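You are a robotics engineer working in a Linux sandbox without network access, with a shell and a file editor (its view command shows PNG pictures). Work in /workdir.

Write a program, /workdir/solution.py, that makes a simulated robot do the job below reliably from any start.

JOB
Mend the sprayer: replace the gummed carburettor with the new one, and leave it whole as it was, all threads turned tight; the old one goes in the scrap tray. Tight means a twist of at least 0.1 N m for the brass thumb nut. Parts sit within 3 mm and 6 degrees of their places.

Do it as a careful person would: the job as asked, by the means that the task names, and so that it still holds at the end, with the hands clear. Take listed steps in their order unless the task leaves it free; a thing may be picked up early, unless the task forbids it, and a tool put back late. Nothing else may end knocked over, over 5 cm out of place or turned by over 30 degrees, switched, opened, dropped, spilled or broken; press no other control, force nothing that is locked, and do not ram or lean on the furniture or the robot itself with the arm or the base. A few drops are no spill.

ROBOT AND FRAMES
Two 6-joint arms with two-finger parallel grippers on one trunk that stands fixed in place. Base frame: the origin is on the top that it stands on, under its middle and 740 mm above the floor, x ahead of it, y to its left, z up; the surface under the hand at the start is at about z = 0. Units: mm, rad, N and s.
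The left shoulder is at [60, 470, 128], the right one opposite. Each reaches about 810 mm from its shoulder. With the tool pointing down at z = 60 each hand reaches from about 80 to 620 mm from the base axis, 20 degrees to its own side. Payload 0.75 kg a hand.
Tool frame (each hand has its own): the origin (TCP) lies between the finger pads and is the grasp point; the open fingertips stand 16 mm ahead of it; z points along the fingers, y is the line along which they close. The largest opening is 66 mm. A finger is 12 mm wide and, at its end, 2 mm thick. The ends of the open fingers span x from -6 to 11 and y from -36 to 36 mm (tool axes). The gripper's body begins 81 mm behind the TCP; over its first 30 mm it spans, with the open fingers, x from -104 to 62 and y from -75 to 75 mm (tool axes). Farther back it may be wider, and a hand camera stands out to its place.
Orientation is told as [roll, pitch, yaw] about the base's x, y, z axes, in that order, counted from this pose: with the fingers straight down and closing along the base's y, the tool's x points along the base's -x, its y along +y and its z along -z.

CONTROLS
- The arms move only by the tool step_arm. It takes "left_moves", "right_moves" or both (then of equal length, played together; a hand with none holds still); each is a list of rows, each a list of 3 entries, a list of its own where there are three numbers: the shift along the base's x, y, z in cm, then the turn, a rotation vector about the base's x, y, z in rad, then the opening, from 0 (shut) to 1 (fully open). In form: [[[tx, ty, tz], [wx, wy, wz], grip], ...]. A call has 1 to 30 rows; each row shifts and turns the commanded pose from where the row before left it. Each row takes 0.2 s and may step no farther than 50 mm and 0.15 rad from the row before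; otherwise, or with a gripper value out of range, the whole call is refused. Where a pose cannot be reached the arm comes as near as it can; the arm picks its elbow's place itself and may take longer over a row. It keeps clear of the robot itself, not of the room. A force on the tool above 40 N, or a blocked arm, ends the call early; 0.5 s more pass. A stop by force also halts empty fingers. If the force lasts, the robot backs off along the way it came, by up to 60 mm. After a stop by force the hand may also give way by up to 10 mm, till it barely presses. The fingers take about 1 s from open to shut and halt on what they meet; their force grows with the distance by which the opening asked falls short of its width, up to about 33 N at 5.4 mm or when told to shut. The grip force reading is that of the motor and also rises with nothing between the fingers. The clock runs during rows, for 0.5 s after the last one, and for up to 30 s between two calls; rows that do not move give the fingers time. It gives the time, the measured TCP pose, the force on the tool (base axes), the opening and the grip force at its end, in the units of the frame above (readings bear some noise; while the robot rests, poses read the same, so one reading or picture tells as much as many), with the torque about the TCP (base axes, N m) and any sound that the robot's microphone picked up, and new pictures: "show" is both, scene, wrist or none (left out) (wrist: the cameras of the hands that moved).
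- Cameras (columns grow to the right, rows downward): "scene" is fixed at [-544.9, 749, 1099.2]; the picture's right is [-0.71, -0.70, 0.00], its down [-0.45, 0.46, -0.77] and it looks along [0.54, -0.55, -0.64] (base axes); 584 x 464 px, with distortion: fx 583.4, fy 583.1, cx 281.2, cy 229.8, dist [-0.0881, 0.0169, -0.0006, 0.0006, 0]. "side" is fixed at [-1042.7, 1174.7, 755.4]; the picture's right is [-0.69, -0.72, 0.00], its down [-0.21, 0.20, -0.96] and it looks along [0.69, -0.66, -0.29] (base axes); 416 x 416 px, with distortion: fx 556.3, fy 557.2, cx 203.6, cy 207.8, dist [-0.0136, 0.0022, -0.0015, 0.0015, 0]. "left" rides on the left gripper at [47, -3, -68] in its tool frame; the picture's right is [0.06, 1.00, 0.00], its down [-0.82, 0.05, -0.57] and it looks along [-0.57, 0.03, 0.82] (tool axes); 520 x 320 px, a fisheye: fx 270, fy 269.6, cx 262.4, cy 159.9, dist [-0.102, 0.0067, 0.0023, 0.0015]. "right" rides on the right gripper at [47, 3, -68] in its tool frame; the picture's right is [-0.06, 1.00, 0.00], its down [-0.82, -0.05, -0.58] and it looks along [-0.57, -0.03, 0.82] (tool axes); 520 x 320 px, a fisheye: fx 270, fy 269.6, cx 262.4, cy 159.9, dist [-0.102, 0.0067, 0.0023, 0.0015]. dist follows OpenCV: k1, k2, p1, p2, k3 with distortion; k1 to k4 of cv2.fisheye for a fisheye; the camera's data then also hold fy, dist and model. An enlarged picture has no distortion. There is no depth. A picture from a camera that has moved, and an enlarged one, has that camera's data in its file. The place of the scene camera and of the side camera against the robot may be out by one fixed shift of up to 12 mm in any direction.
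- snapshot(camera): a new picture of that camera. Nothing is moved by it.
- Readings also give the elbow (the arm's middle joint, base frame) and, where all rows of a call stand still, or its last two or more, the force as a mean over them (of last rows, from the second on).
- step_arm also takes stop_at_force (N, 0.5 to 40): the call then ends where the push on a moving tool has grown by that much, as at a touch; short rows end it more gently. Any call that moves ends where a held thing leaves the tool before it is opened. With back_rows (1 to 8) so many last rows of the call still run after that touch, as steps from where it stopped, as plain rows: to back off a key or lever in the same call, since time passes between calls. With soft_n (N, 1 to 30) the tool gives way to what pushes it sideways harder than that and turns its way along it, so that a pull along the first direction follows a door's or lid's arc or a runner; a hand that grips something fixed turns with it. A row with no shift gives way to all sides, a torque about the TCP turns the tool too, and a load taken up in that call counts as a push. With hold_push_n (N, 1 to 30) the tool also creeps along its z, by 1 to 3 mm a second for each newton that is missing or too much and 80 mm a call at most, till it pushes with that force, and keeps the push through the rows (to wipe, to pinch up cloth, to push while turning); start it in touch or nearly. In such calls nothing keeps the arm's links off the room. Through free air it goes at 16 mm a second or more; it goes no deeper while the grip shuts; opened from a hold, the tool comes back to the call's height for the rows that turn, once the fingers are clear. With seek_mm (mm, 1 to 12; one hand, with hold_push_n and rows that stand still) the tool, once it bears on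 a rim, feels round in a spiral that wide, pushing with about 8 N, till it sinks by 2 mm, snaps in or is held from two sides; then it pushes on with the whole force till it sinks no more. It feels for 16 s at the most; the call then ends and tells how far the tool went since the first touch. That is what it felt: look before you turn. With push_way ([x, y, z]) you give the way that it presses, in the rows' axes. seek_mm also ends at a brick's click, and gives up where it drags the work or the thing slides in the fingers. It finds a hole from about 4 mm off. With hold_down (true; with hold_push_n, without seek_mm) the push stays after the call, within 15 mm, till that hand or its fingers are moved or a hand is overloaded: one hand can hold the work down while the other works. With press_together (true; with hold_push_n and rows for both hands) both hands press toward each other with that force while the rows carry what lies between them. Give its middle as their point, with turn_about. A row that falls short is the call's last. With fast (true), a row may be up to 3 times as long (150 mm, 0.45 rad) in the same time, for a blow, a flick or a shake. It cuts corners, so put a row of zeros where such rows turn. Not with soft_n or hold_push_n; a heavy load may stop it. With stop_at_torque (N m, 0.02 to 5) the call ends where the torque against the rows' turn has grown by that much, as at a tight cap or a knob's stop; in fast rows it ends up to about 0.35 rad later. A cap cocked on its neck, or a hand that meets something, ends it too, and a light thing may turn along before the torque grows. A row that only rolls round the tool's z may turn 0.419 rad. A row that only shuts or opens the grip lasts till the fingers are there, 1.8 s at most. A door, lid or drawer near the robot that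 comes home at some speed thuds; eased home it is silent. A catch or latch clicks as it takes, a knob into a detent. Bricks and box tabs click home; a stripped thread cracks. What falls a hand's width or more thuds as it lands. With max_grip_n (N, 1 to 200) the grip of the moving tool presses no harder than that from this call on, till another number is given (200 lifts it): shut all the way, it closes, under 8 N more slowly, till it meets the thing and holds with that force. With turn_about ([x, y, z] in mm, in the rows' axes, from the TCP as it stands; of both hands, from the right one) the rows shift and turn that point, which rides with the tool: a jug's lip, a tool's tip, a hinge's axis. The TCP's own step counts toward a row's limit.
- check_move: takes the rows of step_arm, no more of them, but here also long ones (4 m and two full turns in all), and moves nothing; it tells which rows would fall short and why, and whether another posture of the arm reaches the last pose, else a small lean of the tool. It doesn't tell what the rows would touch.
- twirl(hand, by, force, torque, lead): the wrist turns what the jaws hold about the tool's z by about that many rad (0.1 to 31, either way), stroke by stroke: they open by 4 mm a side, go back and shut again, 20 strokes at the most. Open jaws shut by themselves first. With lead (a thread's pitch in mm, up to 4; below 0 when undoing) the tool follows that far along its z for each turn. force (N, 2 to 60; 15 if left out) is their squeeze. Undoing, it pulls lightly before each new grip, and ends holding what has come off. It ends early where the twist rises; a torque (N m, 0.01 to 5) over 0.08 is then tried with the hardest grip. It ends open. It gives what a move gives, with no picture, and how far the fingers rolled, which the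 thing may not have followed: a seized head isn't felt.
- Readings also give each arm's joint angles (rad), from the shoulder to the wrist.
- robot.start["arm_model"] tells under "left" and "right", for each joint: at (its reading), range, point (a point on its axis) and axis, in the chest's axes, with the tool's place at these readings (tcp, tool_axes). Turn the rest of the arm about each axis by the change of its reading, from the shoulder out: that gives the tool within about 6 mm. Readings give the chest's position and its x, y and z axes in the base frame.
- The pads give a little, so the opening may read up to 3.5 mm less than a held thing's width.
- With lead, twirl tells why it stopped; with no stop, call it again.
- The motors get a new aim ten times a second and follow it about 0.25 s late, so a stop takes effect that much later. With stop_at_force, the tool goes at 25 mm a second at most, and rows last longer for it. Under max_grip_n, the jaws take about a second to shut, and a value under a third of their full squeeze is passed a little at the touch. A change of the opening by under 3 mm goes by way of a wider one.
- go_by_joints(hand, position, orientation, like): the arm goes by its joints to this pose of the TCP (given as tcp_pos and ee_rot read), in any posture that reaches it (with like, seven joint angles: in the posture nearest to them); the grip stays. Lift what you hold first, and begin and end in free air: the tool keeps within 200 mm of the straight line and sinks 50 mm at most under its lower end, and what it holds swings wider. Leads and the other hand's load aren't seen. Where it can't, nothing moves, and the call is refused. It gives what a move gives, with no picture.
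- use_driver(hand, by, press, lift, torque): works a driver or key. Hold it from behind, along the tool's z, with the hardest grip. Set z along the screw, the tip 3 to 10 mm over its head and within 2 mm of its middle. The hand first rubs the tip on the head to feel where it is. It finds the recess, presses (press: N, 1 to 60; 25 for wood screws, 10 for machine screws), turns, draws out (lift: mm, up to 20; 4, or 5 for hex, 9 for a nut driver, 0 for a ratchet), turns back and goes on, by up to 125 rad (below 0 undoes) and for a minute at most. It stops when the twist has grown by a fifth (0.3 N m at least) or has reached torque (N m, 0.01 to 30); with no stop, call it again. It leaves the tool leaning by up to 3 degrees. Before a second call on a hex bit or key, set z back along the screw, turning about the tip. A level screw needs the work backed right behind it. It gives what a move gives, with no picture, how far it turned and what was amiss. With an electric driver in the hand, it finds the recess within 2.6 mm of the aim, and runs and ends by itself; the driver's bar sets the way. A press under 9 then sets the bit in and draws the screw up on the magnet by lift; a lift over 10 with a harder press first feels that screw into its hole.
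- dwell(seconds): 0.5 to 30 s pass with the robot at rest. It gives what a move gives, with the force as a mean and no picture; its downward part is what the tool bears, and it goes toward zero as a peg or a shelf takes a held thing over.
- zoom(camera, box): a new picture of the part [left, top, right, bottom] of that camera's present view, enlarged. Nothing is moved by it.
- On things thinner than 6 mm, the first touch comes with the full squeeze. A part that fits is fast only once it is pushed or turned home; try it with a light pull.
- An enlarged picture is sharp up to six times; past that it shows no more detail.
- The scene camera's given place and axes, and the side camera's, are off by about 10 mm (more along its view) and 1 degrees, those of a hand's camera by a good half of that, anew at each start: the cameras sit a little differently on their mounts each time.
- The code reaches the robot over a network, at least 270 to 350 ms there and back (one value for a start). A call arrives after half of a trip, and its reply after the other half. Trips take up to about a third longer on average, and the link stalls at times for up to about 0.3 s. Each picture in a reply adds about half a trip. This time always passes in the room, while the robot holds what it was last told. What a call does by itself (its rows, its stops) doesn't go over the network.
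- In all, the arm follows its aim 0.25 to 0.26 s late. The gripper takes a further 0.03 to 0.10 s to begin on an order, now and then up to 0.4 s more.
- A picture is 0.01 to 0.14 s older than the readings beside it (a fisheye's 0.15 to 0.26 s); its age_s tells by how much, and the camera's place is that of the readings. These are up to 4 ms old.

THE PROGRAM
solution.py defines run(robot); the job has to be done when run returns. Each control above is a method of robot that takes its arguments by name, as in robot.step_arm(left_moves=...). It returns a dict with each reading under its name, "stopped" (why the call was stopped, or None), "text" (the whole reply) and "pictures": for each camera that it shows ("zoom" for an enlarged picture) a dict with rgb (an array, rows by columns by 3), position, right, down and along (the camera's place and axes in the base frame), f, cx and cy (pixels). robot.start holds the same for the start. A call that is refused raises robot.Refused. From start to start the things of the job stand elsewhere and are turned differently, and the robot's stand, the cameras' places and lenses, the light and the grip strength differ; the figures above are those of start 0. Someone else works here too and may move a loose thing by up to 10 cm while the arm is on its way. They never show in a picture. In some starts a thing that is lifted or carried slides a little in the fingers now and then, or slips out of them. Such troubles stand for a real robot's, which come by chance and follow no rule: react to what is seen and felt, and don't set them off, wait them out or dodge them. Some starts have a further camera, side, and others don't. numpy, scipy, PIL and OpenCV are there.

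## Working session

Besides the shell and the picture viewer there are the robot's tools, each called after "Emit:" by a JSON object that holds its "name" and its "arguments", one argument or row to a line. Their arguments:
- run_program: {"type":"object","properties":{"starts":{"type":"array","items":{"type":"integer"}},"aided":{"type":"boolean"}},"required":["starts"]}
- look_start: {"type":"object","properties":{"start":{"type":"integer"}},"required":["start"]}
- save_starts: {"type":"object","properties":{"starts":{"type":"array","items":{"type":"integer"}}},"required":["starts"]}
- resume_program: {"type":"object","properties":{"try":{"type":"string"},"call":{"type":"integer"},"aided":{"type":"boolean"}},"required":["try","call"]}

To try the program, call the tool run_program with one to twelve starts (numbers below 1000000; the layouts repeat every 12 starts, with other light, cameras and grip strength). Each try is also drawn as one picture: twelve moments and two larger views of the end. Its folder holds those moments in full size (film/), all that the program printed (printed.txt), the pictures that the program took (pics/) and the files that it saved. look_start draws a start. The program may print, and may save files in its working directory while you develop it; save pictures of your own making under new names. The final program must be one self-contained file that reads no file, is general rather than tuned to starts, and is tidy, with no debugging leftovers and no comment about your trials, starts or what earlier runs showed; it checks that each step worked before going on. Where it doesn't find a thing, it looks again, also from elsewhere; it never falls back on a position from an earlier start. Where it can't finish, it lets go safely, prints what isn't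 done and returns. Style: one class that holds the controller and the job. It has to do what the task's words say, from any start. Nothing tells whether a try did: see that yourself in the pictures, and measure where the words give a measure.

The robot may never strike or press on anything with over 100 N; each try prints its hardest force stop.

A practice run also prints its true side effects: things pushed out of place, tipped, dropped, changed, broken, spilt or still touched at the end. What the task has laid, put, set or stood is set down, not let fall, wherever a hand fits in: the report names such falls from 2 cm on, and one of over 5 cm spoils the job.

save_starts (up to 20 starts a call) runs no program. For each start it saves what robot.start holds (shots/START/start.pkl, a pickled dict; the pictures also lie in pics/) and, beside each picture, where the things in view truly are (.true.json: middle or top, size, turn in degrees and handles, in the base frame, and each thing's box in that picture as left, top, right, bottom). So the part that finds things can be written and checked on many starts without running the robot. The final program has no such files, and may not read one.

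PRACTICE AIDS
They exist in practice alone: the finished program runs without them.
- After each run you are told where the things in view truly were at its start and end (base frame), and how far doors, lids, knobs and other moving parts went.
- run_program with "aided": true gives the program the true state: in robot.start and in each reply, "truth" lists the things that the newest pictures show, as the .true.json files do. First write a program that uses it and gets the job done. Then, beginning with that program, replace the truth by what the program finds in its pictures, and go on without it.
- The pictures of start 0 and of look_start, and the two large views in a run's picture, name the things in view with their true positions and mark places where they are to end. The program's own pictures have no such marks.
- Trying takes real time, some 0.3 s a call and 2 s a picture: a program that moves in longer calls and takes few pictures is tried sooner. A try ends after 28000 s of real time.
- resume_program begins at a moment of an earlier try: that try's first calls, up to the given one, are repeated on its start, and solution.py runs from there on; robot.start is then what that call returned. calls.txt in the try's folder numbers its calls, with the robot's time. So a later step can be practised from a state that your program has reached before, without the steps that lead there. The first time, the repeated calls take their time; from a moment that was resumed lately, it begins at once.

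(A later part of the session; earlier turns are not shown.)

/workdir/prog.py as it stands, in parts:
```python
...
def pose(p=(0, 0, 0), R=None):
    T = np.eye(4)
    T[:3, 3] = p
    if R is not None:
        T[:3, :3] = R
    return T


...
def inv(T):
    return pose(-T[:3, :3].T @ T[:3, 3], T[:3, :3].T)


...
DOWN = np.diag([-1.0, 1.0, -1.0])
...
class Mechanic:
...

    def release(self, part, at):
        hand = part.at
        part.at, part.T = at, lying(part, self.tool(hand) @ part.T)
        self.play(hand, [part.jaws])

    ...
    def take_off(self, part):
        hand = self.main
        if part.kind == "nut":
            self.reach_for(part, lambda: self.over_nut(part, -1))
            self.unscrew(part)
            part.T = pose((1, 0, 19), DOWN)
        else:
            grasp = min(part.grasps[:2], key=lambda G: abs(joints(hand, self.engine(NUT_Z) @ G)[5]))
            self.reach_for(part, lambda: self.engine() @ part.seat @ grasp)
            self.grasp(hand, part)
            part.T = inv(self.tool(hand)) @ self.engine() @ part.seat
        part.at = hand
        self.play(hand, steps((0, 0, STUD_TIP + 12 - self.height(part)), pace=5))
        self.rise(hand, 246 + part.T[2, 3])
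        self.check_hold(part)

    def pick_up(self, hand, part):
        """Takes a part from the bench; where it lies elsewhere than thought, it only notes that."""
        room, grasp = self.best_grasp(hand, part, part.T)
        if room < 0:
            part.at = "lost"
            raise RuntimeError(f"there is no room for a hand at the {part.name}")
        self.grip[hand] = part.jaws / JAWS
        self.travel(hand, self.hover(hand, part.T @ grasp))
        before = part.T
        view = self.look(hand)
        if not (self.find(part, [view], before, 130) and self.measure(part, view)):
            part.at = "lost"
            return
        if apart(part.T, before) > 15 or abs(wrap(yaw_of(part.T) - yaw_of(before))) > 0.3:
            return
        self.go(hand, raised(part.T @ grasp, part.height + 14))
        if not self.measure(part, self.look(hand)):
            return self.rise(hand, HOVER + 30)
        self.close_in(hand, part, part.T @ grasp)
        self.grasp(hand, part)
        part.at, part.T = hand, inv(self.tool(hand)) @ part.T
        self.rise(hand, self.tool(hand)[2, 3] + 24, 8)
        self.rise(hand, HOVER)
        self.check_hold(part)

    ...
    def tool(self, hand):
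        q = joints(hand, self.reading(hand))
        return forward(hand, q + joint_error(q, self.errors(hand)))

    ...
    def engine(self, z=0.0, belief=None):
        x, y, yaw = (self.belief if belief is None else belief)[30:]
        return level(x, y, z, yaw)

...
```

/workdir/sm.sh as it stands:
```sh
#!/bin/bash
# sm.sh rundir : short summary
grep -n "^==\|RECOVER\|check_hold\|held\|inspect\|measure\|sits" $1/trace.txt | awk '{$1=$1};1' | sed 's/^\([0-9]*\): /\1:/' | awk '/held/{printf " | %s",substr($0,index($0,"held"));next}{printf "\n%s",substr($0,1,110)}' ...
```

```bash
cd /workdir && sed -n '356,409p' runs/025_start106/trace.txt | cut -c1-150; ./sm.sh runs/025_start101 | grep -v "inspect\|measure"
```

```text
    fit 55 check_hold 0.88 doubt 0.0 [-0.  -0.2  0.1] [ 0.1  0.  -0. ]
      held [ 1.   0.2 19.2] [-0.  -0.  89.9]
312 t=693 l follow n=17 [150.   80.5 275.6] [-0.5  0.6 83.3] F [ 0.7 -1.9  4.5] Mz -0.01 o 18.8 g 32.8 
    fit 56 check_hold 0.84 doubt 0.0 [-0.1 -0.   0.2] [ 0.1  0.  -0. ]
      held [ 1.1  0.2 19. ] [-0.1 -0.  90. ]
    fit 57 inspect 0.87 doubt 0.6 [-0.4 -0.2  0. ] [-0. -0.  0.]
315 t=697 l aim n=7 [148.5  83.5 228.4] [ 0.2 -0.8 83.1] F [ 1.5 -9.7  5.2] Mz 0.05 o 18.7 g 32.8 
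316 t=699 l aim n=6 [148.3  84.1 233. ] [ 0.1 -0.4 83.4] F [  3.3 -13.6   3.9] Mz -0.03 o 18.5 g 32.9 
317 t=701 l aim n=5 [148.1  84.9 235.3] [-0.  -0.1 83.4] F [  2.4 -12.3   4.4] Mz 0.01 o 18.5 g 32.7 
318 t=704 l lower n=16 [148.2  84.7 228.8] [-0.6  1.3 82.9] F [ 0.2  3.2 -5.1] Mz -0.04 o 18.6 g 33.0 row 12 (left hand): the force on the tool change
319 t=708 l start_thread n=14 [147.4  84.2 227.9] [ -0.4   1.2 122.5] F [ 0.9 -8.7  6.2] Mz -0.02 o 18.6 g 32.9 
320 t=709 l comes_off n=3 [147.5  84.1 228.1] [ -0.5   0.6 122.1] F [ -3.   10.2 -21.8] Mz -0.01 o 18.6 g 33.1 
321 t=710 l comes_off n=1 [147.5  84.1 228.2] [ -0.8   0.  122. ] F [ -2.2  10.2 -26.5] Mz -0.01 o 18.6 g 33.0 
322 t=712 l comes_off n=4 [147.4  84.2 228.2] [ -0.4   1.1 121.9] F [ 1.6 -8.4  7.2] Mz -0.03 o 18.6 g 32.9 
323 t=717 l wind_back n=15 [148.6  82.7 225.4] [-0.4  0.5 83.7] F [  2.9 -12.1   4.8] Mz -0.03 o 30.3 g 0.0 
324 t=718 l grasp n=1 [148.3  82.7 225.4] [-0.3  0.7 83.7] F [ 1.8 -9.9  2.4] Mz -0.02 o 18.0 g 33.0 
325 t=724 l run_down n=28 [148.6  82.8 225. ] [ -0.5   1.  123.2] F [ 2.4 -7.2  0.1] Mz 0.03 o 18.0 g 32.3 
326 t=729 l wind_back n=15 [149.   82.7 225.2] [-0.3  0.5 83.5] F [  3.6 -11.4   3.6] Mz 0.01 o 30.0 g 0.1 
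327 t=731 l aim n=6 [148.   85.1 228.4] [-0.1  0.  83.5] F [  3.1 -12.6   5.5] Mz 0.01 o 30.0 g 0.0 
328 t=732 l grasp n=1 [148.5  85.1 228.3] [-0.1  0.1 83.5] F [ 3.  -8.7  1.4] Mz -0.02 o 18.5 g 32.7 
329 t=736 l run_down n=14 [147.5  84.5 227.9] [ -0.6   0.7 122.9] F [  2.4 -10.9   0.4] Mz 0.03 o 18.5 g 32.4 
330 t=740 l wind_back n=15 [148.1  84.8 227.9] [ 0.1 -0.  83. ] F [  3.  -10.5   4.1] Mz 0.01 o 30.2 g 0.0 
331 t=742 l grasp n=1 [148.5  84.8 227.8] [-0.   0.  83.4] F [  4.2 -12.9   3.6] Mz -0.01 o 18.4 g 33.4 
332 t=746 l run_down n=14 [147.5  84.3 227.4] [ -0.7   0.5 122.9] F [  2.6 -12.8   3.4] Mz 0.03 o 18.4 g 33.4 
333 t=751 l wind_back n=15 [148.1  84.7 226.9] [ 0.1 -0.  83. ] F [  3.5 -12.3   4.3] Mz -0.01 o 30.5 g 0.1 
334 t=752 l grasp n=1 [148.5  84.9 227.1] [ 0.1  0.  83.5] F [  2.3 -10.8   0.4] Mz 0.02 o 18.2 g 33.0 
335 t=757 l run_down n=14 [147.6  83.8 226.6] [ -0.7   0.5 123.2] F [ 1.3 -9.4  0. ] Mz 0.03 o 18.2 g 33.7 
336 t=761 l wind_back n=15 [148.3  84.6 227. ] [ 0.2 -0.  82.7] F [  2.8 -11.2   4.1] Mz -0.03 o 30.5 g 0.0 
337 t=763 l aim n=5 [148.   85.2 228.8] [-0.3  0.  83.5] F [  3.6 -12.6   5.1] Mz -0.02 o 30.5 g 0.1 
338 t=764 l grasp n=1 [148.6  85.5 227.8] [-0.2  0.  83.6] F [  3.2 -10.7   1.9] Mz 0.0 o 18.3 g 33.3 
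339 t=772 l run_down n=28 [147.   84.8 227.5] [ -0.8   0.6 123. ] F [  2.6 -11.3   0.2] Mz 0.02 o 18.3 g 33.3 
340 t=776 l wind_back n=15 [147.1  85.3 227.4] [-0.2 -0.  82.8] F [  2.7 -12.6   4.5] Mz 0.01 o 30.1 g 0.1 
341 t=778 l grasp n=1 [148.5  85.2 227.4] [-0.2  0.  83.5] F [  4.4 -12.6   4.6] Mz 0.02 o 18.1 g 33.2 
342 t=783 l run_down n=28 [146.7  83.  227.3] [   0.2    1.5 -161.4] F [ 0.1 -0.2  0.1] Mz -0.16 o 18.1 g 33.0 row 22 (left hand): the torque grew by 
343 t=787 l wind_back n=12 [145.9  82.3 227.8] [-0.3 -1.7 83.7] F [-0.3 -1.4  1. ] Mz 0.0 o 30.5 g 0.1 
344 t=789 l aim n=5 [148.5  83.3 222.8] [ 0.3 -0.6 83.9] F [  3.5 -12.4   4.8] Mz -0.02 o 30.5 g 0.1 
345 t=791 l aim n=6 [148.1  85.9 227.1] [ 0.1  0.2 83.4] F [  3.3 -12.7   5.1] Mz 0.0 o 30.5 g 0.1 
346 t=793 l aim n=5 [148.   85.2 228.8] [-0.1  0.4 83.4] F [  3.5 -11.2   4.5] Mz 0.02 o 30.5 g 0.0 
347 t=794 l step n=1 [148.3  86.  228.8] [-0.2  0.2 80.2] F [ 1.1  1.4 -2.3] Mz 0.02 o 30.5 g 0.0 
348 t=795 l step n=1 [147.9  86.2 228.9] [-0.   0.2 76.4] F [-1.1  1.6 -2.7] Mz 0.02 o 30.5 g 0.0 
349 t=796 l step n=1 [148.5  86.3 228.9] [-0.3  0.1 73.3] F [ 2.2 -4.8  1.6] Mz 0.02 o 30.5 g 0.0 
350 t=797 l step n=1 [148.   86.7 228.9] [-0.1  0.1 69.8] F [-1.1  5.5 -3.8] Mz -0.01 o 30.5 g 0.1 
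351 t=798 l step n=1 [148.   86.8 229. ] [-0.2 -0.1 66.3] F [-0.3  1.  -1.1] Mz 0.03 o 30.5 g 0.0 
352 t=799 l grasp n=1 [149.7  86.7 229.4] [-0.2  0.  66.3] F [0.4 0.4 0.4] Mz -0.03 o 18.5 g 32.8 
353 t=801 l step n=1 [150.   87.  229.4] [-0.2 -0.1 64. ] F [-0.9  6.6 -2. ] Mz 0.15 o 18.6 g 33.3 
354 t=802 l step n=1 [150.5  87.4 229.3] [-0.2 -0.1 59.9] F [-1.1  4.1  0. ] Mz 0.09 o 18.5 g 33.1 
355 t=803 l step n=1 [150.9  87.6 229.3] [-0.2 -0.2 57.3] F [-0.8  6.5 -1.7] Mz 0.14 o 18.5 g 33.1 
356 t=804 l step n=1 [151.   87.4 229.4] [-0.2 -0.3 54.3] F [ 1.3 -3.4  0.8] Mz 0.2 o 18.4 g 33.1 
357 t=805 l step n=1 [151.3  87.4 229.4] [-0.3 -0.4 51. ] F [-0.3  5.4  1. ] Mz 0.3 o 18.4 g 32.5 
358 t=806 l step n=1 [151.5  87.3 229.4] [-0.3 -0.4 47.7] F [-0.8  6.  -1.3] Mz 0.28 o 18.4 g 33.1 
359 t=807 l tighten n=1 [148.7  86.8 229.3] [-0.2 -0.3 45.9] F [ 0.3  1.6 -1.4] Mz 0.06 o 36.3 g 0.1 
360 t=809 l screw_on.rise n=2 [148.6  87.9 260.7] [-0.4 -0.1 45.9] F [-2.2  9.8 -7. ] Mz 0.04 o 36.3 g 0.1 
    fit 58 inspect 0.80 doubt 2.0 [ 0.3 -0.3 -0.7] [ 0.  -0.   0.1]
    fit 59 sits 0.86 doubt 2.7 [1.  0.4 0.3] [ 0.   0.1 -0. ]

1:== find the sprayer calls 0 t=0 real 0
29:== take off the first nut calls 17 t=43 real 58
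66:fit 11 check_hold 0.84 doubt 1.3 [ 2.3 -0.3 1.4] [-0. -0.1 0. ] | held [-1.3 -0.3 17.6] [ 0. -0.1 -0. ]
69:fit 12 check_hold 0.80 doubt 0.0 [ 0.1 -0. 0.2] [-0. -0.2 0. ] | held [-1.4 -0.4 17.4] [ 0. -0.4 -0.1]
77:== take off the second nut calls 63 t=176 real 148
115:fit 14 check_hold 0.92 doubt 2.1 [ 2.7 -0.2 2.4] [-0. -0.4 0. ] | held [-1.7 -0.2 16.6] [ 0. -0.4 -0. ]
118:fit 15 check_hold 0.76 doubt 0.0 [-0.1 0. 0. ] [0. 0.1 0. ] | held [-1.6 -0.2 16.6] [-0. -0.2 -0. ]
126:== take off the filter cover calls 109 t=290 real 273
136:fit 17 check_hold 0.89 doubt 1.0 [0.4 0.6 0.9] [-0.2 0.6 -0.1] | held [ 3.6 0.2 19.2] [ 0.1 -0.1 -179.7]
139:fit 18 check_hold 0.84 doubt 0.0 [ 0.1 0.1 -0.1] [ 0.1 0.1 -0. ] | held [ 3.7 0.1 19.3] [ 0. -0. -179.7]
147:== take off the filter housing calls 128 t=334 real 317
160:fit 20 check_hold 0.91 doubt 0.5 [0.9 0.2 1.2] [0. 0.5 0.1] | held [ 2.7 -0. 13.1] [ -0. 0.2 -179.8]
163:fit 21 check_hold 0.90 doubt 0.0 [-0. 0.1 -0. ] [0.1 0.1 0.1] | held [ 2.6 -0.1 13.1] [ -0.1 0.4 -179.9]
172:== put the gummed carburettor in the scrap tray calls 150 t=384 real 376
183:fit 23 check_hold 0.92 doubt 0.6 [ 0.4 -0.4 0.8] [-0.2 0.3 -0. ] | held [ 2.7 0. 27.2] [ 0.2 -0.4 89.9]
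199:fit 24 check_hold 0.89 doubt 3.0 [-0. 0.2 -4.1] [ 0.5 0.4 -0.2] | held [ 2.5 0. 31.3] [-0.3 -0. 90.1]
209:== fit the new carburettor calls 186 t=446 real 446
222:fit 27 check_hold 0.91 doubt 1.2 [-0.7 0.5 0.5] [ 0. -0.1 0.5] | held [ 3.4 0.2 25.9] [ -0.2 -0.2 -90.3]
225:fit 28 check_hold 0.79 doubt 0.0 [-0.1 0. 0.1] [-0.1 0.1 0.1] | held [ 3.4 0.1 25.7] [ -0.1 -0.1 -90.4]
235:fit 29 check_hold 0.78 doubt 0.0 [0. 0.1 0.1] [-0.1 -0.1 0.1] | held [ 3.5 0.1 25.6] [ -0. -0.2 -90.5]
240:== refit the filter housing calls 212 t=500 real 486
253:fit 33 check_hold 0.93 doubt 1.4 [0.2 0.9 0.5] [ 0.2 0.5 -0.2] | held [ 3.9 0.7 16. ] [ -0.3 0.3 -180. ]
256:fit 34 check_hold 0.86 doubt 1.4 [-0.2 0. 2.5] [ 0.2 1.1 -0.4] | held [ 3.7 0.7 18.5] [ -0.5 1.3 -179.6]
263:fit 35 check_hold 0.84 doubt 0.1 [ 0.4 0.1 -0.1] [ 0.3 -0.1 -0. ] | held [ 4.1 0.6 18.6] [ -0.8 1.2 -179.6]
268:== refit the filter cover calls 235 t=549 real 529
285:fit 39 check_hold 0.87 doubt 0.2 [ 0.1 -0.1 0.9] [-0.1 0.4 0.2] | held [ 4.6 -0. 19.2] [ 0.1 0.2 179.9]
288:fit 40 check_hold 0.90 doubt 0.1 [-0.1 -0.2 0.2] [-0.1 -0.3 0. ] | held [ 4.5 0.2 19. ] [ 0.3 -0.1 179.9]
294:fit 41 check_hold 0.88 doubt 0.0 [-0.1 0.1 -0.1] [-0. -0.2 0.1] | held [ 4.4 0.1 19.2] [ 0.3 -0.4 179.8]
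299:== tighten the first nut calls 261 t=605 real 574
312:fit 45 check_hold 0.83 doubt 0.1 [ 0.1 -0.6 0.2] [ 0.2 -0. 0. ] | held [ 2.2 -0. 19.9] [-0. 0.1 89.8]
315:fit 46 check_hold 0.83 doubt 0.0 [ 0. -0.2 0.2] [0.1 0. 0. ] | held [ 2.3 -0. 19.7] [-0.1 0.1 89.8]
377:fit 49 sits 0.68 doubt 0.6 [-0.4 0.3 -0.1] [-0.1 -0.1 0. ]
378:== tighten the second nut calls 336 t=774 real 723
391:fit 52 check_hold 0.92 doubt 0.1 [-0.2 -0.1 -0.4] [ 0.3 -0.2 0. ] | held [ 0.4 0. 19. ] [ -0.5 -0.2 -120.5]
394:fit 53 check_hold 0.83 doubt 0.0 [0.1 0.2 0.2] [-0.1 0. 0. ] | held [ 0.6 -0. 18.8] [ -0.5 -0.1 -120.6]
443:fit 56 sits 0.91 doubt 1.2 [-0.7 0.3 0.2] [-0.1 -0.1 -0. ]
444:== clear the left hand calls 398 t=916 real 881
446:== clear the right hand calls 399 t=919 real 881
```

```bash
cd /workdir && python3 - <<'EOF'
s=open('prog.py').read()
def rep(a,b,n=1):
    global s
    assert s.count(a)==n,(a,s.count(a))
    s=s.replace(a,b)
rep('''    def release(self, part, at):''','''    def note_held(self, hand, part, T):
        """Notes that the hand holds the part that stood at T; the fingers have centred it between them."""
        part.at, part.T = hand, inv(self.tool(hand)) @ T
        part.T[1, 3] = 0

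    def release(self, part, at):''')
rep('''            part.T = pose((1, 0, 19), DOWN)
''','''            part.at, part.T = hand, pose((0, 0, 18), DOWN)
''')
rep('''            part.T = inv(self.tool(hand)) @ self.engine() @ part.seat
        part.at = hand
''','''            self.note_held(hand, part, self.engine() @ part.seat)
''')
rep('''        part.at, part.T = hand, inv(self.tool(hand)) @ part.T
''','''        self.note_held(hand, part, part.T)
''')
open('prog.py','w').write(s)
EOF
```

```text
(no output)
```

Emit:
{"name": "run_program", "arguments": {
  "starts": [122,126,128,129,131,120]
}}

```text
start 122: the program ran to its end; ended at 976 s after 435 calls; force stops 0; side effects: none; picture: runs/026_start122/film.png
truly, at the start (base frame, mm): new carburettor middle [205.0, -102.0, 15.0], turned -6.0 degrees; cream filter housing middle [145.0, 60.0, 178.0], turned -90.0 degrees; black filter cover middle [145.0, 60.0, 194.0], turned -90.0 degrees; brass thumb nut middle [145.0, 82.0, 211.0], turned -90.0 degrees; brass thumb nut middle [145.0, 38.0, 211.0], turned -90.0 degrees; gummed carburettor middle [141.0, 60.0, 157.0], turned -90.0 degrees; scrap tray top [13.0, -211.0, 4.0], turned 110.0 degrees; carburettor leaflet middle [445.0, 32.0, 133.0], turned -106.0 degrees; scrap tray middle [13.0, -211.0, 12.0], turned 110.0 degrees
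truly, at the end (base frame, mm): new carburettor middle [140.0, 61.0, 157.0], turned -91.0 degrees; cream filter housing middle [145.0, 61.0, 178.0], turned -90.0 degrees; yellow filter foam middle [144.0, 61.0, 186.0], turned -90.0 degrees; black filter cover middle [144.0, 61.0, 194.0], turned -90.0 degrees; brass thumb nut middle [145.0, 82.0, 211.0], turned -127.0 degrees; brass thumb nut middle [145.0, 38.0, 211.0], turned 120.0 degrees; gummed carburettor middle [5.0, -204.0, 19.0], turned -132.0 degrees; scrap tray top [13.0, -211.0, 4.0], turned 110.0 degrees
The sprayer is mended.

start 126: the program ran to its end; ended at 1012 s after 453 calls; force stops 0; side effects: none; picture: runs/026_start126/film.png
truly, at the start (base frame, mm): new carburettor middle [302.0, -26.0, 15.0], turned -3.0 degrees; cream filter housing middle [155.0, 40.0, 178.0], turned 90.0 degrees; black filter cover middle [155.0, 40.0, 194.0], turned 90.0 degrees; brass thumb nut middle [155.0, 18.0, 211.0], turned 90.0 degrees; brass thumb nut middle [155.0, 62.0, 211.0], turned 90.0 degrees; gummed carburettor middle [159.0, 40.0, 157.0], turned 90.0 degrees; scrap tray top [230.0, 286.0, 4.0], turned 75.0 degrees; scrap tray middle [230.0, 286.0, 12.0], turned 75.0 degrees
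truly, at the end (base frame, mm): new carburettor middle [160.0, 41.0, 157.0], turned 90.0 degrees; cream filter housing middle [155.0, 41.0, 178.0], turned 91.0 degrees; yellow filter foam middle [154.0, 39.0, 186.0], turned 92.0 degrees; black filter cover middle [155.0, 41.0, 194.0], turned 92.0 degrees; brass thumb nut middle [155.0, 18.0, 211.0], turned 12.0 degrees; brass thumb nut middle [155.0, 62.0, 211.0], turned 160.0 degrees; gummed carburettor middle [226.0, 285.0, 19.0], turned -104.0 degrees; scrap tray top [230.0, 286.0, 4.0], turned 75.0 degrees; scrap tray middle [230.0, 286.0, 12.0], turned 75.0 degrees
Trying to take off the filter housing: something is in the way under the filter housing with its foam
The sprayer is mended.

start 128: the program ran to its end; ended at 988 s after 448 calls; force stops 0; side effects: none; picture: runs/026_start128/film.png
truly, at the start (base frame, mm): new carburettor middle [224.0, -113.0, 15.0], turned -107.0 degrees; cream filter housing middle [145.0, 60.0, 178.0], turned -90.0 degrees; yellow filter foam middle [145.0, 60.0, 186.0], turned -90.0 degrees; black filter cover middle [145.0, 60.0, 194.0], turned -90.0 degrees; brass thumb nut middle [145.0, 82.0, 211.0], turned -90.0 degrees; brass thumb nut middle [145.0, 38.0, 211.0], turned -90.0 degrees; gummed carburettor middle [141.0, 60.0, 157.0], turned -90.0 degrees; scrap tray top [16.0, -196.0, 4.0], turned 179.0 degrees
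truly, at the end (base frame, mm): new carburettor middle [141.0, 61.0, 157.0], turned -90.0 degrees; cream filter housing middle [146.0, 61.0, 178.0], turned -90.0 degrees; yellow filter foam middle [145.0, 62.0, 186.0], turned -89.0 degrees; black filter cover middle [145.0, 61.0, 194.0], turned -90.0 degrees; brass thumb nut middle [145.0, 82.0, 211.0], turned -118.0 degrees; brass thumb nut middle [145.0, 38.0, 211.0], turned 120.0 degrees; gummed carburettor middle [12.0, -198.0, 19.0], turned -150.0 degrees; scrap tray top [16.0, -196.0, 4.0], turned 179.0 degrees; carburettor leaflet middle [410.0, -68.0, 133.0], turned -81.0 degrees
The sprayer is mended.

start 129: the program ran to its end; ended at 1044 s after 488 calls; force stops 0; side effects: none; picture: runs/026_start129/film.png
truly, at the start (base frame, mm): new carburettor middle [277.0, 192.0, 15.0], turned -44.0 degrees; cream filter housing middle [155.0, 40.0, 178.0], turned 90.0 degrees; black filter cover middle [155.0, 40.0, 194.0], turned 90.0 degrees; brass thumb nut middle [155.0, 18.0, 211.0], turned 90.0 degrees; brass thumb nut middle [155.0, 62.0, 211.0], turned 90.0 degrees; gummed carburettor middle [159.0, 40.0, 157.0], turned 90.0 degrees; scrap tray top [235.0, 390.0, 4.0], turned 90.0 degrees; scrap tray middle [235.0, 390.0, 12.0], turned 90.0 degrees
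truly, at the end (base frame, mm): new carburettor middle [159.0, 41.0, 157.0], turned 91.0 degrees; cream filter housing middle [155.0, 41.0, 178.0], turned 90.0 degrees; yellow filter foam middle [156.0, 41.0, 186.0], turned 91.0 degrees; black filter cover middle [155.0, 41.0, 194.0], turned 92.0 degrees; brass thumb nut middle [155.0, 18.0, 211.0], turned 176.0 degrees; brass thumb nut middle [155.0, 62.0, 211.0], turned 160.0 degrees; gummed carburettor middle [246.0, 387.0, 19.0], turned 121.0 degrees; scrap tray top [235.0, 390.0, 4.0], turned 90.0 degrees; scrap tray middle [235.0, 390.0, 12.0], turned 90.0 degrees
Trying to take off the filter housing: the engine's top does not look as expected
Trying to take off the filter housing: something is in the way under the filter housing with its foam
Trying to take off the filter housing: something is in the way under the filter housing with its foam
Trying to refit the filter housing: the fingers are held up over the filter housing with its foam
The sprayer is mended.

start 131: the program ran to its end; ended at 931 s after 398 calls; force stops 0; side effects: none; picture: runs/026_start131/film.png
truly, at the start (base frame, mm): new carburettor middle [222.0, -207.0, 15.0], turned -18.0 degrees; cream filter housing middle [145.0, -40.0, 178.0], turned -90.0 degrees; black filter cover middle [145.0, -40.0, 194.0], turned -90.0 degrees; brass thumb nut middle [145.0, -18.0, 211.0], turned -90.0 degrees; brass thumb nut middle [145.0, -62.0, 211.0], turned -90.0 degrees; gummed carburettor middle [140.0, -40.0, 157.0], turned -90.0 degrees; scrap tray top [19.0, -224.0, 4.0], turned -179.0 degrees
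truly, at the end (base frame, mm): new carburettor middle [140.0, -41.0, 157.0], turned -90.0 degrees; cream filter housing middle [145.0, -41.0, 178.0], turned -88.0 degrees; black filter cover middle [145.0, -41.0, 194.0], turned -89.0 degrees; brass thumb nut middle [145.0, -18.0, 211.0], turned 170.0 degrees; brass thumb nut middle [145.0, -62.0, 211.0], turned 4.0 degrees; gummed carburettor middle [14.0, -227.0, 19.0], turned -30.0 degrees; scrap tray top [19.0, -224.0, 4.0], turned -179.0 degrees; carburettor leaflet middle [439.0, 86.0, 133.0], turned -109.0 degrees
The sprayer is mended.

start 120: the program ran to its end; ended at 1045 s after 459 calls; force stops 0; side effects: none; picture: runs/026_start120/film.png
truly, at the start (base frame, mm): new carburettor middle [179.0, -92.0, 15.0], turned -15.0 degrees; cream filter housing middle [145.0, 60.0, 178.0], turned -90.0 degrees; yellow filter foam middle [145.0, 60.0, 186.0], turned -90.0 degrees; black filter cover middle [145.0, 60.0, 194.0], turned -90.0 degrees; brass thumb nut middle [145.0, 82.0, 211.0], turned -90.0 degrees; brass thumb nut middle [145.0, 38.0, 211.0], turned -90.0 degrees; gummed carburettor middle [141.0, 60.0, 157.0], turned -90.0 degrees; scrap tray top [37.0, -207.0, 4.0], turned 124.0 degrees; carburettor leaflet middle [435.0, 63.0, 133.0], turned -80.0 degrees; scrap tray middle [37.0, -207.0, 12.0], turned 124.0 degrees
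truly, at the end (base frame, mm): new carburettor middle [141.0, 61.0, 157.0], turned -91.0 degrees; cream filter housing middle [144.0, 61.0, 178.0], turned -91.0 degrees; yellow filter foam middle [145.0, 60.0, 186.0], turned -92.0 degrees; black filter cover middle [145.0, 61.0, 194.0], turned -91.0 degrees; brass thumb nut middle [145.0, 82.0, 211.0], turned -22.0 degrees; brass thumb nut middle [145.0, 38.0, 211.0], turned 126.0 degrees; gummed carburettor middle [38.0, -203.0, 19.0], turned 121.0 degrees; scrap tray top [37.0, -207.0, 4.0], turned 124.0 degrees; carburettor leaflet middle [435.0, 63.0, 133.0], turned -80.0 degrees
The sprayer is mended.
```

```bash
cd /workdir; awk '/== take off the filter housing/,/== put the gummed/' runs/026_start126/trace.txt | cut -c1-150 | head -50;  awk '/== take off the filter cover/,/== put the gummed/' runs/026_start129/trace.txt | cut -c1-150 | head -100
```

```text
== take off the filter housing calls 125 t=329 real 365
126 t=337 l follow n=19 [144.8  32.5 263.2] [  0.5  -0.4 -91.3] F [ 0.6 -4.1  5. ] Mz -0.02 o 66.0 g 0.1 
    fit 19 inspect 0.90 doubt 0.7 [ 0.1 -0.2  0.5] [-0.1  0.1 -0. ]
128 t=340 l close_in.go n=3 [148.1  33.1 210.7] [ -0.1   1.3 -91. ] F [  3.6 -16.3   3.3] Mz 0.03 o 66.0 g 0.1 
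129 t=342 l aim n=5 [146.9  37.1 212.6] [ -0.2   0.1 -91. ] F [  4.6 -16.    4.1] Mz 0.01 o 66.0 g 0.1 
130 t=344 l aim n=5 [147.1  36.1 214.3] [ -0.   -0.3 -91.2] F [  3.5 -12.3   3.1] Mz -0.01 o 66.0 g 0.1 
131 t=346 l close_in n=8 [147.1  36.1 192.2] [ -0.   -0.2 -91.3] F [  3.2 -10.8   2.7] Mz 0.01 o 66.0 g 0.1 
132 t=347 l close_in n=2 [147.2  36.3 187.2] [ -0.   -0.2 -91.3] F [  2.6 -11.4   4.1] Mz 0.0 o 66.0 g 0.0 
133 t=349 l grasp n=1 [147.   37.5 185.1] [ -0.   -0.2 -91.5] F [-0.2  0.9  1.3] Mz 0.06 o 54.9 g 33.0 
134 t=352 l take_off n=11 [146.   38.2 242.7] [  0.1  -0.7 -91.7] F [-1.7 10.5 -6.7] Mz -0.02 o 54.9 g 32.6 
135 t=353 l take_off.rise n=1 [146.   38.4 260.9] [  0.1  -1.  -91.6] F [-2.8 12.8 -7.1] Mz -0.02 o 54.9 g 33.0 
    fit 20 check_hold 0.91 doubt 0.9 [ 1.5 -0.1  1.2] [-0.5  0.3  0.1]
      held [ 2.8  0.1 12. ] [  0.5   0.1 179.7]
137 t=363 l follow n=23 [313.9  55.1 109.4] [ 1.3 -0.8 29.6] F [ 4.2 -7.2  0. ] Mz -0.01 o 54.9 g 32.7 
    fit 21 check_hold 0.83 doubt 0.2 [0.1 0.1 0.1] [-0.3  0.  -0.1]
      held [ 3.  -0.  11.9] [  0.8   0.2 179.8]
139 t=366 l set_down.go n=4 [313.1  55.9  59.8] [-1.5  0.  29.9] F [ 0.3 -1.   2.3] Mz -0.04 o 54.9 g 32.8 
140 t=368 l aim n=5 [313.9  56.   48.7] [-1.  0. 30.] F [-0.9  0.1  3.1] Mz 0.01 o 54.9 g 32.9 
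141 t=370 l lower n=8 [314.1  55.5  18.5] [-1.  -0.  30.1] F [ 0.4 -1.3  3.3] Mz 0.03 o 54.9 g 32.7 
142 t=372 l lower n=16 [314.1  55.5  18.4] [-1.  -0.  30.1] F [-1.   0.4 -0.2] Mz -0.04 o 54.9 g 32.6 row 5 (left hand): the force on the tool changed
143 t=374 l lower n=16 [313.2  57.5  18.5] [-0.2  0.  30.1] F [-4.7  7.5 -0.6] Mz -0.02 o 54.9 g 33.0 row 7 (left hand): the force on the tool changed
    fit 22 check_hold 0.84 doubt 0.0 [ 0.  -0.1  0. ] [-0.2 -0.1  0.1]
      held [ 3.   0.  11.9] [  1.    0.  179.7]
RECOVER [('gummed carburettor', 'engine'), ('new carburettor', 'bench'), ('filter housing with its foam', 'left'), ('filter cover', 'bench'), ('thumb 
145 t=377 l recover.rise n=5 [313.2  57.1 128.2] [ 1.1  0.1 30. ] F [ 0.2 -2.6 -5.5] Mz -0.02 o 54.9 g 32.8 
146 t=378 r recover n=1 [ 293.1 -406.7  327.9] [-0.5  0.6  5.7] F [ 0.  -0.6 -0.5] Mz 0.0 o 66.3 g 0.1 
148 t=388 l follow n=32 [117.3 293.  130.1] [ -7.9  -1.1 179.9] F [ 3.2 -6.9  1. ] Mz -0.03 o 54.9 g 32.5 
    fit 23 check_hold 0.87 doubt 0.0 [0.1 0.1 0. ] [ 0.1 -0.1 -0.1]
      held [ 3.1 -0.  11.9] [  0.9  -0.1 179.8]
150 t=391 l set_down.go n=5 [113.1 294.5  55.9] [ -0.4   0.3 179.7] F [0.6 0.1 3.4] Mz -0.08 o 54.9 g 32.5 
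151 t=393 l aim n=5 [113.  292.5  47.5] [ -0.4  -0.1 179.5] F [ 0.2 -0.7  3.8] Mz -0.05 o 54.9 g 32.4 
152 t=396 l lower n=8 [112.7 292.6  18.7] [ -0.6  -0.2 179.6] F [ 0.3 -1.2  5. ] Mz 0.01 o 54.9 g 32.8 
153 t=397 l lower n=17 [112.6 292.   16.6] [ -0.6  -0.2 179.6] F [ 0.7 -2.3 -1.6] Mz 0.04 o 54.9 g 32.5 row 4 (left hand): the force on the tool chang
154 t=399 l lower n=15 [112.6 292.1  16.7] [ -0.6  -0.2 179.5] F [ 0.2 -2.  -0.5] Mz 0.04 o 54.9 g 32.6 row 3 (left hand): the force on the tool chang
155 t=400 l release n=1 [112.6 295.7  17.3] [ -1.5  -0.4 179.7] F [-0.9  6.3 10.9] Mz 0.07 o 64.3 g 0.1 
156 t=402 l set_down.rise n=5 [111.  295.9 114. ] [ -5.9  -1.8 179.9] F [ 0.6 -1.4 -5.3] Mz 0.06 o 66.1 g 0.1 
== put the gummed carburettor in the scrap tray calls 156 t=402 real 435
== take off the filter cover calls 115 t=295 real 340
116 t=308 l follow n=27 [149.9  31.4 263.1] [ -0.9   2.8 -90.7] F [  1.4 -11.6   6.4] Mz 0.0 o 66.1 g 0.0 
    fit 16 inspect 0.72 doubt 4.5 [-0.9  0.4  0.5] [-0.1 -0.  -0.6]
118 t=310 l close_in.go n=2 [150.8  32.7 228.2] [ -0.1   0.7 -91.1] F [  2.9 -16.9   5.3] Mz 0.03 o 66.1 g 0.0 
119 t=312 l aim n=5 [149.9  36.1 223.7] [  0.1  -0.1 -91.1] F [  3.8 -15.9   4.4] Mz -0.04 o 66.1 g 0.1 
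120 t=314 l aim n=5 [149.3  36.4 226. ] [  0.1  -0.1 -91.1] F [  2.4 -14.7   4.8] Mz 0.03 o 66.1 g 0.1 
121 t=315 l aim n=5 [149.3  35.4 228. ] [  0.1  -0.4 -91.1] F [  1.9 -11.7   5.3] Mz 0.03 o 66.1 g 0.0 
122 t=318 l close_in n=7 [149.8  35.  208. ] [  0.1  -0.2 -91. ] F [  2.5 -12.5   4.9] Mz 0.0 o 66.1 g 0.0 
123 t=319 l close_in n=2 [149.5  35.1 203.8] [  0.1  -0.1 -91. ] F [  2.1 -13.    3.6] Mz -0.01 o 66.1 g 0.0 
124 t=321 l grasp n=1 [149.4  35.2 203.6] [ -0.   -0.2 -90.8] F [  3.5 -14.4   5.3] Mz 0.01 o 54.8 g 32.9 
125 t=323 l take_off n=9 [149.5  37.5 244.8] [  0.   -0.5 -90.8] F [-2.7 10.3 -7.4] Mz 0.01 o 54.8 g 32.7 
126 t=324 l take_off.rise n=1 [149.9  37.  268.9] [  0.1  -1.  -91. ] F [-2.5 12.5 -6.8] Mz 0.06 o 54.8 g 33.3 
    fit 17 check_hold 0.83 doubt 1.4 [-0.4 -0.   0.9] [-0.5  0.  -1.1]
      held [ 2.4  0.  18.7] [   0.5   -0.2 -178.8]
128 t=332 l follow n=18 [ 88.7 262.1 126.1] [  -0.5   -0.8 -118.7] F [ 0.1 -1.1  3.5] Mz -0.05 o 54.8 g 33.4 
    fit 18 check_hold 0.83 doubt 0.0 [-0.  -0.  -0.1] [ 0.   0.1 -0.1]
      held [ 2.4  0.  18.8] [   0.5   -0.1 -178.7]
130 t=335 l set_down.go n=4 [ 88.1 259.5  61.9] [  -0.6   -0.3 -118.7] F [ 1.2 -0.2  5. ] Mz 0.01 o 54.8 g 33.1 
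131 t=337 l aim n=5 [ 88.7 260.1  54.5] [  -0.1    0.2 -118.6] F [ 1.3 -1.2  4.5] Mz 0.05 o 54.8 g 32.8 
132 t=339 l lower n=8 [ 89.6 261.3  25. ] [   0.1    0.3 -118.5] F [-0.7  0.5  4.5] Mz 0.06 o 54.8 g 32.8 
133 t=342 l lower n=16 [ 89.7 259.9  18.5] [   0.1    0.2 -118.7] F [ 0.6 -6.2  1.6] Mz -0.02 o 54.8 g 33.3 row 8 (left hand): the force on the tool c
134 t=343 l release n=1 [ 89.5 261.1  18.7] [  -0.1    0.5 -118.7] F [ 0.6 -1.7 -1.8] Mz -0.04 o 66.1 g 0.0 
135 t=345 l set_down.rise n=5 [ 85.2 264.8 114.7] [  -1.     1.1 -119.6] F [ 0.6 -0.7 -5.6] Mz -0.05 o 66.1 g 0.2 
== take off the filter housing calls 135 t=345 real 375
136 t=352 l follow n=18 [151.   30.1 263.4] [  0.3  -0.4 -91.3] F [ 1.7 -8.1  5.8] Mz -0.01 o 66.1 g 0.1 
    fit 19 inspect 0.53 doubt 0.8 [ 0.3 -0.   0.4] [-0.1  0.1 -0. ]
RECOVER [('gummed carburettor', 'engine'), ('new carburettor', 'bench'), ('filter housing with its foam', 'engine'), ('filter cover', 'bench'), ('thum
138 t=354 l recover n=1 [151.1  30.1 262.4] [  0.3  -0.2 -91.3] F [ 2.4 -8.3  5.5] Mz -0.04 o 66.1 g 0.1 
139 t=355 l recover.rise n=1 [150.6  32.4 281.1] [  0.4  -0.5 -91.3] F [-2.3 14.6 -9.5] Mz -0.04 o 66.1 g 0.0 
140 t=356 r recover n=1 [ 298.6 -405.4  323.3] [-0.1 -0.4  1.7] F [-0.4 -0.5 -0.5] Mz 0.03 o 66.1 g 0.1 
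141 t=357 l follow n=1 [151.1  31.3 254. ] [  0.    1.  -90.7] F [  2.  -12.2   3.2] Mz 0.03 o 66.1 g 0.1 
    fit 20 inspect 0.56 doubt 2.0 [ 0.6 -0.3  0.3] [ 0.2  0.1 -0.2]
143 t=359 l close_in.go n=2 [150.7  35.3 220.7] [ -0.    0.3 -90.9] F [  2.4 -16.5   4.4] Mz -0.01 o 66.1 g 0.0 
144 t=361 l aim n=5 [150.6  36.1 210.3] [  0.1  -0.1 -91.4] F [  2.2 -15.2   4.1] Mz 0.0 o 66.1 g 0.1 
145 t=362 l aim n=5 [149.4  36.5 212.9] [ -0.2  -0.3 -91.1] F [  3.  -14.8   3.9] Mz -0.02 o 66.1 g 0.0 
146 t=364 l aim n=5 [150.1  35.4 219.4] [ -0.   -0.7 -91.1] F [ 1.4 -8.2  4.7] Mz -0.01 o 66.1 g 0.2 
147 t=366 l aim n=5 [151.1  36.9 213.3] [  0.3  -0.2 -91.1] F [ 0.6 -6.8  5.3] Mz 0.02 o 66.1 g 0.0 
148 t=368 l aim n=5 [150.8  35.9 217.1] [  0.2  -0.4 -91.1] F [ 1.1 -1.   5. ] Mz -0.01 o 66.1 g 0.0 
149 t=370 l aim n=5 [150.3  35.3 212.1] [  0.1  -0.2 -91.1] F [-0.4 -0.9  4.6] Mz 0.02 o 66.1 g 0.0 
150 t=372 l close_in n=7 [149.1  34.9 191.9] [  0.1  -0.  -91. ] F [ 1.2 -1.9  4.3] Mz 0.01 o 66.1 g 0.0 
151 t=373 l close_in n=2 [149.2  35.1 186.6] [  0.1  -0.  -90.9] F [ 0.3 -2.3  4.8] Mz 0.0 o 66.1 g 0.0 
152 t=375 l grasp n=1 [149.7  35.2 186.4] [  0.1  -0.  -90.9] F [-0.5  0.5  3.8] Mz -0.02 o 55.2 g 32.8 
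153 t=378 l take_off n=11 [149.1  36.  236.3] [ -0.1   0.3 -91.1] F [-2.7 13.7 -7.2] Mz 0.04 o 55.2 g 31.8 
154 t=379 l take_off.rise n=1 [149.2  36.  259.6] [ -0.1   0.3 -91.3] F [-2.6 13.1 -7.2] Mz 0.02 o 55.2 g 33.1 
    fit 21 check_hold 0.89 doubt 3.0 [-0.9 -0.7  1.2] [-0.2  0.7  1.5]
      held [ 2.3  0.7 13.2] [  0.1   0.7 178.7]
156 t=386 l follow n=15 [287.  -51.3 105.1] [ 1.3  0.1 -1.5] F [ 3.3 -7.3  4.1] Mz -0.02 o 55.2 g 32.9 
    fit 22 check_hold 0.81 doubt 0.1 [ 0.1 -0.  -0. ] [-0.2 -0.2  0.2]
      held [ 2.4  0.7 13.3] [  0.3   0.5 178.5]
158 t=389 l set_down.go n=3 [284.2 -51.9  41.1] [ 1.1  0.9 -1.3] F [ 10.1 -25.1  -2. ] Mz 0.0 o 55.2 g 33.0 
159 t=391 l aim n=6 [288.3 -53.   52. ] [-0.7  0.3 -1.3] F [  9.3 -21.9  -0.3] Mz 0.02 o 55.2 g 32.5 
160 t=393 l lower n=8 [288.2 -50.8  23.4] [-1.1  0.2 -1.2] F [  5.9 -15.8  -0.4] Mz 0.02 o 55.2 g 31.6 
161 t=396 l lower n=19 [289.1 -51.3  22.4] [-1.5  0.1 -1.1] F [-4.7  9.4 -1.8] Mz 0.0 o 55.2 g 33.4 row 8 (left hand): the force on the tool changed b
162 t=397 l lower n=18 [289.4 -51.8  23.6] [-1.5 -0.  -1.2] F [-1.9  4.8 -0.1] Mz -0.02 o 55.2 g 32.9 row 5 (left hand): the force on the tool changed
    fit 23 check_hold 0.80 doubt 0.0 [-0.  -0.1 -0. ] [-0.1 -0.2 -0.1]
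      held [ 2.4  0.8 13.3] [  0.4   0.2 178.7]
RECOVER [('gummed carburettor', 'engine'), ('new carburettor', 'bench'), ('filter housing with its foam', 'left'), ('filter cover', 'bench'), ('thumb 
164 t=400 l recover.rise n=4 [289.4 -52.3 123.9] [-1.7 -0.1 -1.9] F [-6.5 16.5 -4.1] Mz 0.03 o 55.2 g 33.3 
165 t=401 r recover n=1 [ 298.7 -405.4  323.4] [-0.1 -0.4  1.8] F [-0.3  0.4 -0.3] Mz 0.0 o 66.1 g 0.2 
166 t=406 l follow n=4 [319.9  22.9 101.2] [ 0.9  0.1 28.5] F [ 10.9 -17.6   0.6] Mz -0.02 o 55.2 g 32.5 
    fit 24 check_hold 0.83 doubt 0.1 [ 0.2 -0.   0.1] [-0.3  0.  -0. ]
      held [ 2.6  0.8 13.1] [  0.6   0.3 178.7]
168 t=408 l set_down.go n=3 [316.8  25.6  58.9] [-0.9 -0.2 28.9] F [  7.2 -14.3  -2. ] Mz -0.04 o 55.2 g 33.1 
169 t=410 l aim n=5 [316.   24.9  53.8] [-1.6  0.4 28.5] F [ 4.5 -8.7 -0.1] Mz 0.0 o 55.2 g 32.7 
170 t=413 l lower n=9 [317.2  23.4  30.5] [-2.2  0.3 28.6] F [ 0.6 -0.4  3.9] Mz 0.01 o 55.2 g 32.8 
171 t=414 l lower n=3 [317.5  22.9  19.9] [-2.3  0.4 28.6] F [ 1.3 -1.4  3.4] Mz 0.05 o 55.2 g 32.9 
172 t=416 l lower n=16 [317.4  23.2  19.5] [-2.2  0.4 28.7] F [-0.4  1.9 -0.4] Mz 0.0 o 55.2 g 32.9 row 5 (left hand): the force on the tool changed b
173 t=418 l lower n=16 [315.4  26.1  19.5] [-1.2  0.4 28.7] F [-4.9  9.7 -1.1] Mz 0.04 o 55.2 g 32.9 row 4 (left hand): the force on the tool changed 
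    fit 25 check_hold 0.79 doubt 0.1 [ 0.2 -0.1  0.2] [-0.2 -0.3  0. ]
      held [ 2.8  0.9 13. ] [  0.8  -0.1 178.7]
RECOVER [('gummed carburettor', 'engine'), ('new carburettor', 'bench'), ('filter housing with its foam', 'left'), ('filter cover', 'bench'), ('thumb 
175 t=420 l recover.rise n=5 [315.5  24.5 126.3] [-0.1  0.5 28.3] F [ 1.4 -2.2 -5.7] Mz -0.01 o 55.2 g 32.6 
176 t=422 r recover n=1 [ 298.7 -405.4  323.4] [-0.1 -0.4  1.8] F [-0.2 -0.9 -0.4] Mz -0.01 o 66.1 g 0.0 
177 t=427 l follow n=8 [318.5  94.1 120.6] [ -2.6   1.8 -31.4] F [  8.3 -12.3  -0.1] Mz -0.01 o 55.2 g 32.5 
    fit 26 check_hold 0.77 doubt 0.0 [-0.3  0.1 -0.3] [0.1 0.2 0. ]
      held [ 2.4  0.8 13.2] [  0.8   0.1 178.6]
179 t=429 l set_down.go n=4 [317.9  97.9  71. ] [ -1.8  -1.4 -31.6] F [ 0.6 -0.2  2.8] Mz 0.02 o 55.2 g 32.5 
180 t=431 l aim n=5 [315.4  96.3  47.9] [ -0.5   0.4 -31.6] F [-0.8  1.2  3.1] Mz 0.03 o 55.2 g 32.6 
181 t=433 l lower n=7 [315.5  96.6  21.1] [ -0.5   0.1 -31.4] F [ 1.1 -0.5  4.4] Mz 0.02 o 55.2 g 32.3 
182 t=435 l lower n=17 [315.6  96.7  18.7] [ -0.5  -0.  -30.9] F [ 1.5 -0.7  0.5] Mz 0.06 o 55.2 g 33.0 row 6 (left hand): the force on the tool chang
183 t=437 l lower n=15 [314.3  98.6  19. ] [ -0.3   0.5 -31.1] F [-1.3  2.4 -0.2] Mz 0.04 o 55.2 g 32.6 row 2 (left hand): the force on the tool chang
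184 t=438 l release n=1 [314.2  98.6  19. ] [ -0.2   0.6 -31.3] F [-1.4  2.9 -1. ] Mz 0.04 o 66.4 g 0.0 
185 t=440 l set_down.rise n=5 [313.6  98.5 110.2] [  0.1   1.9 -32.2] F [ 1.5 -1.7 -5.8] Mz -0.02 o 66.4 g 0.1 
== put the gummed carburettor in the scrap tray calls 185 t=440 real 479
```

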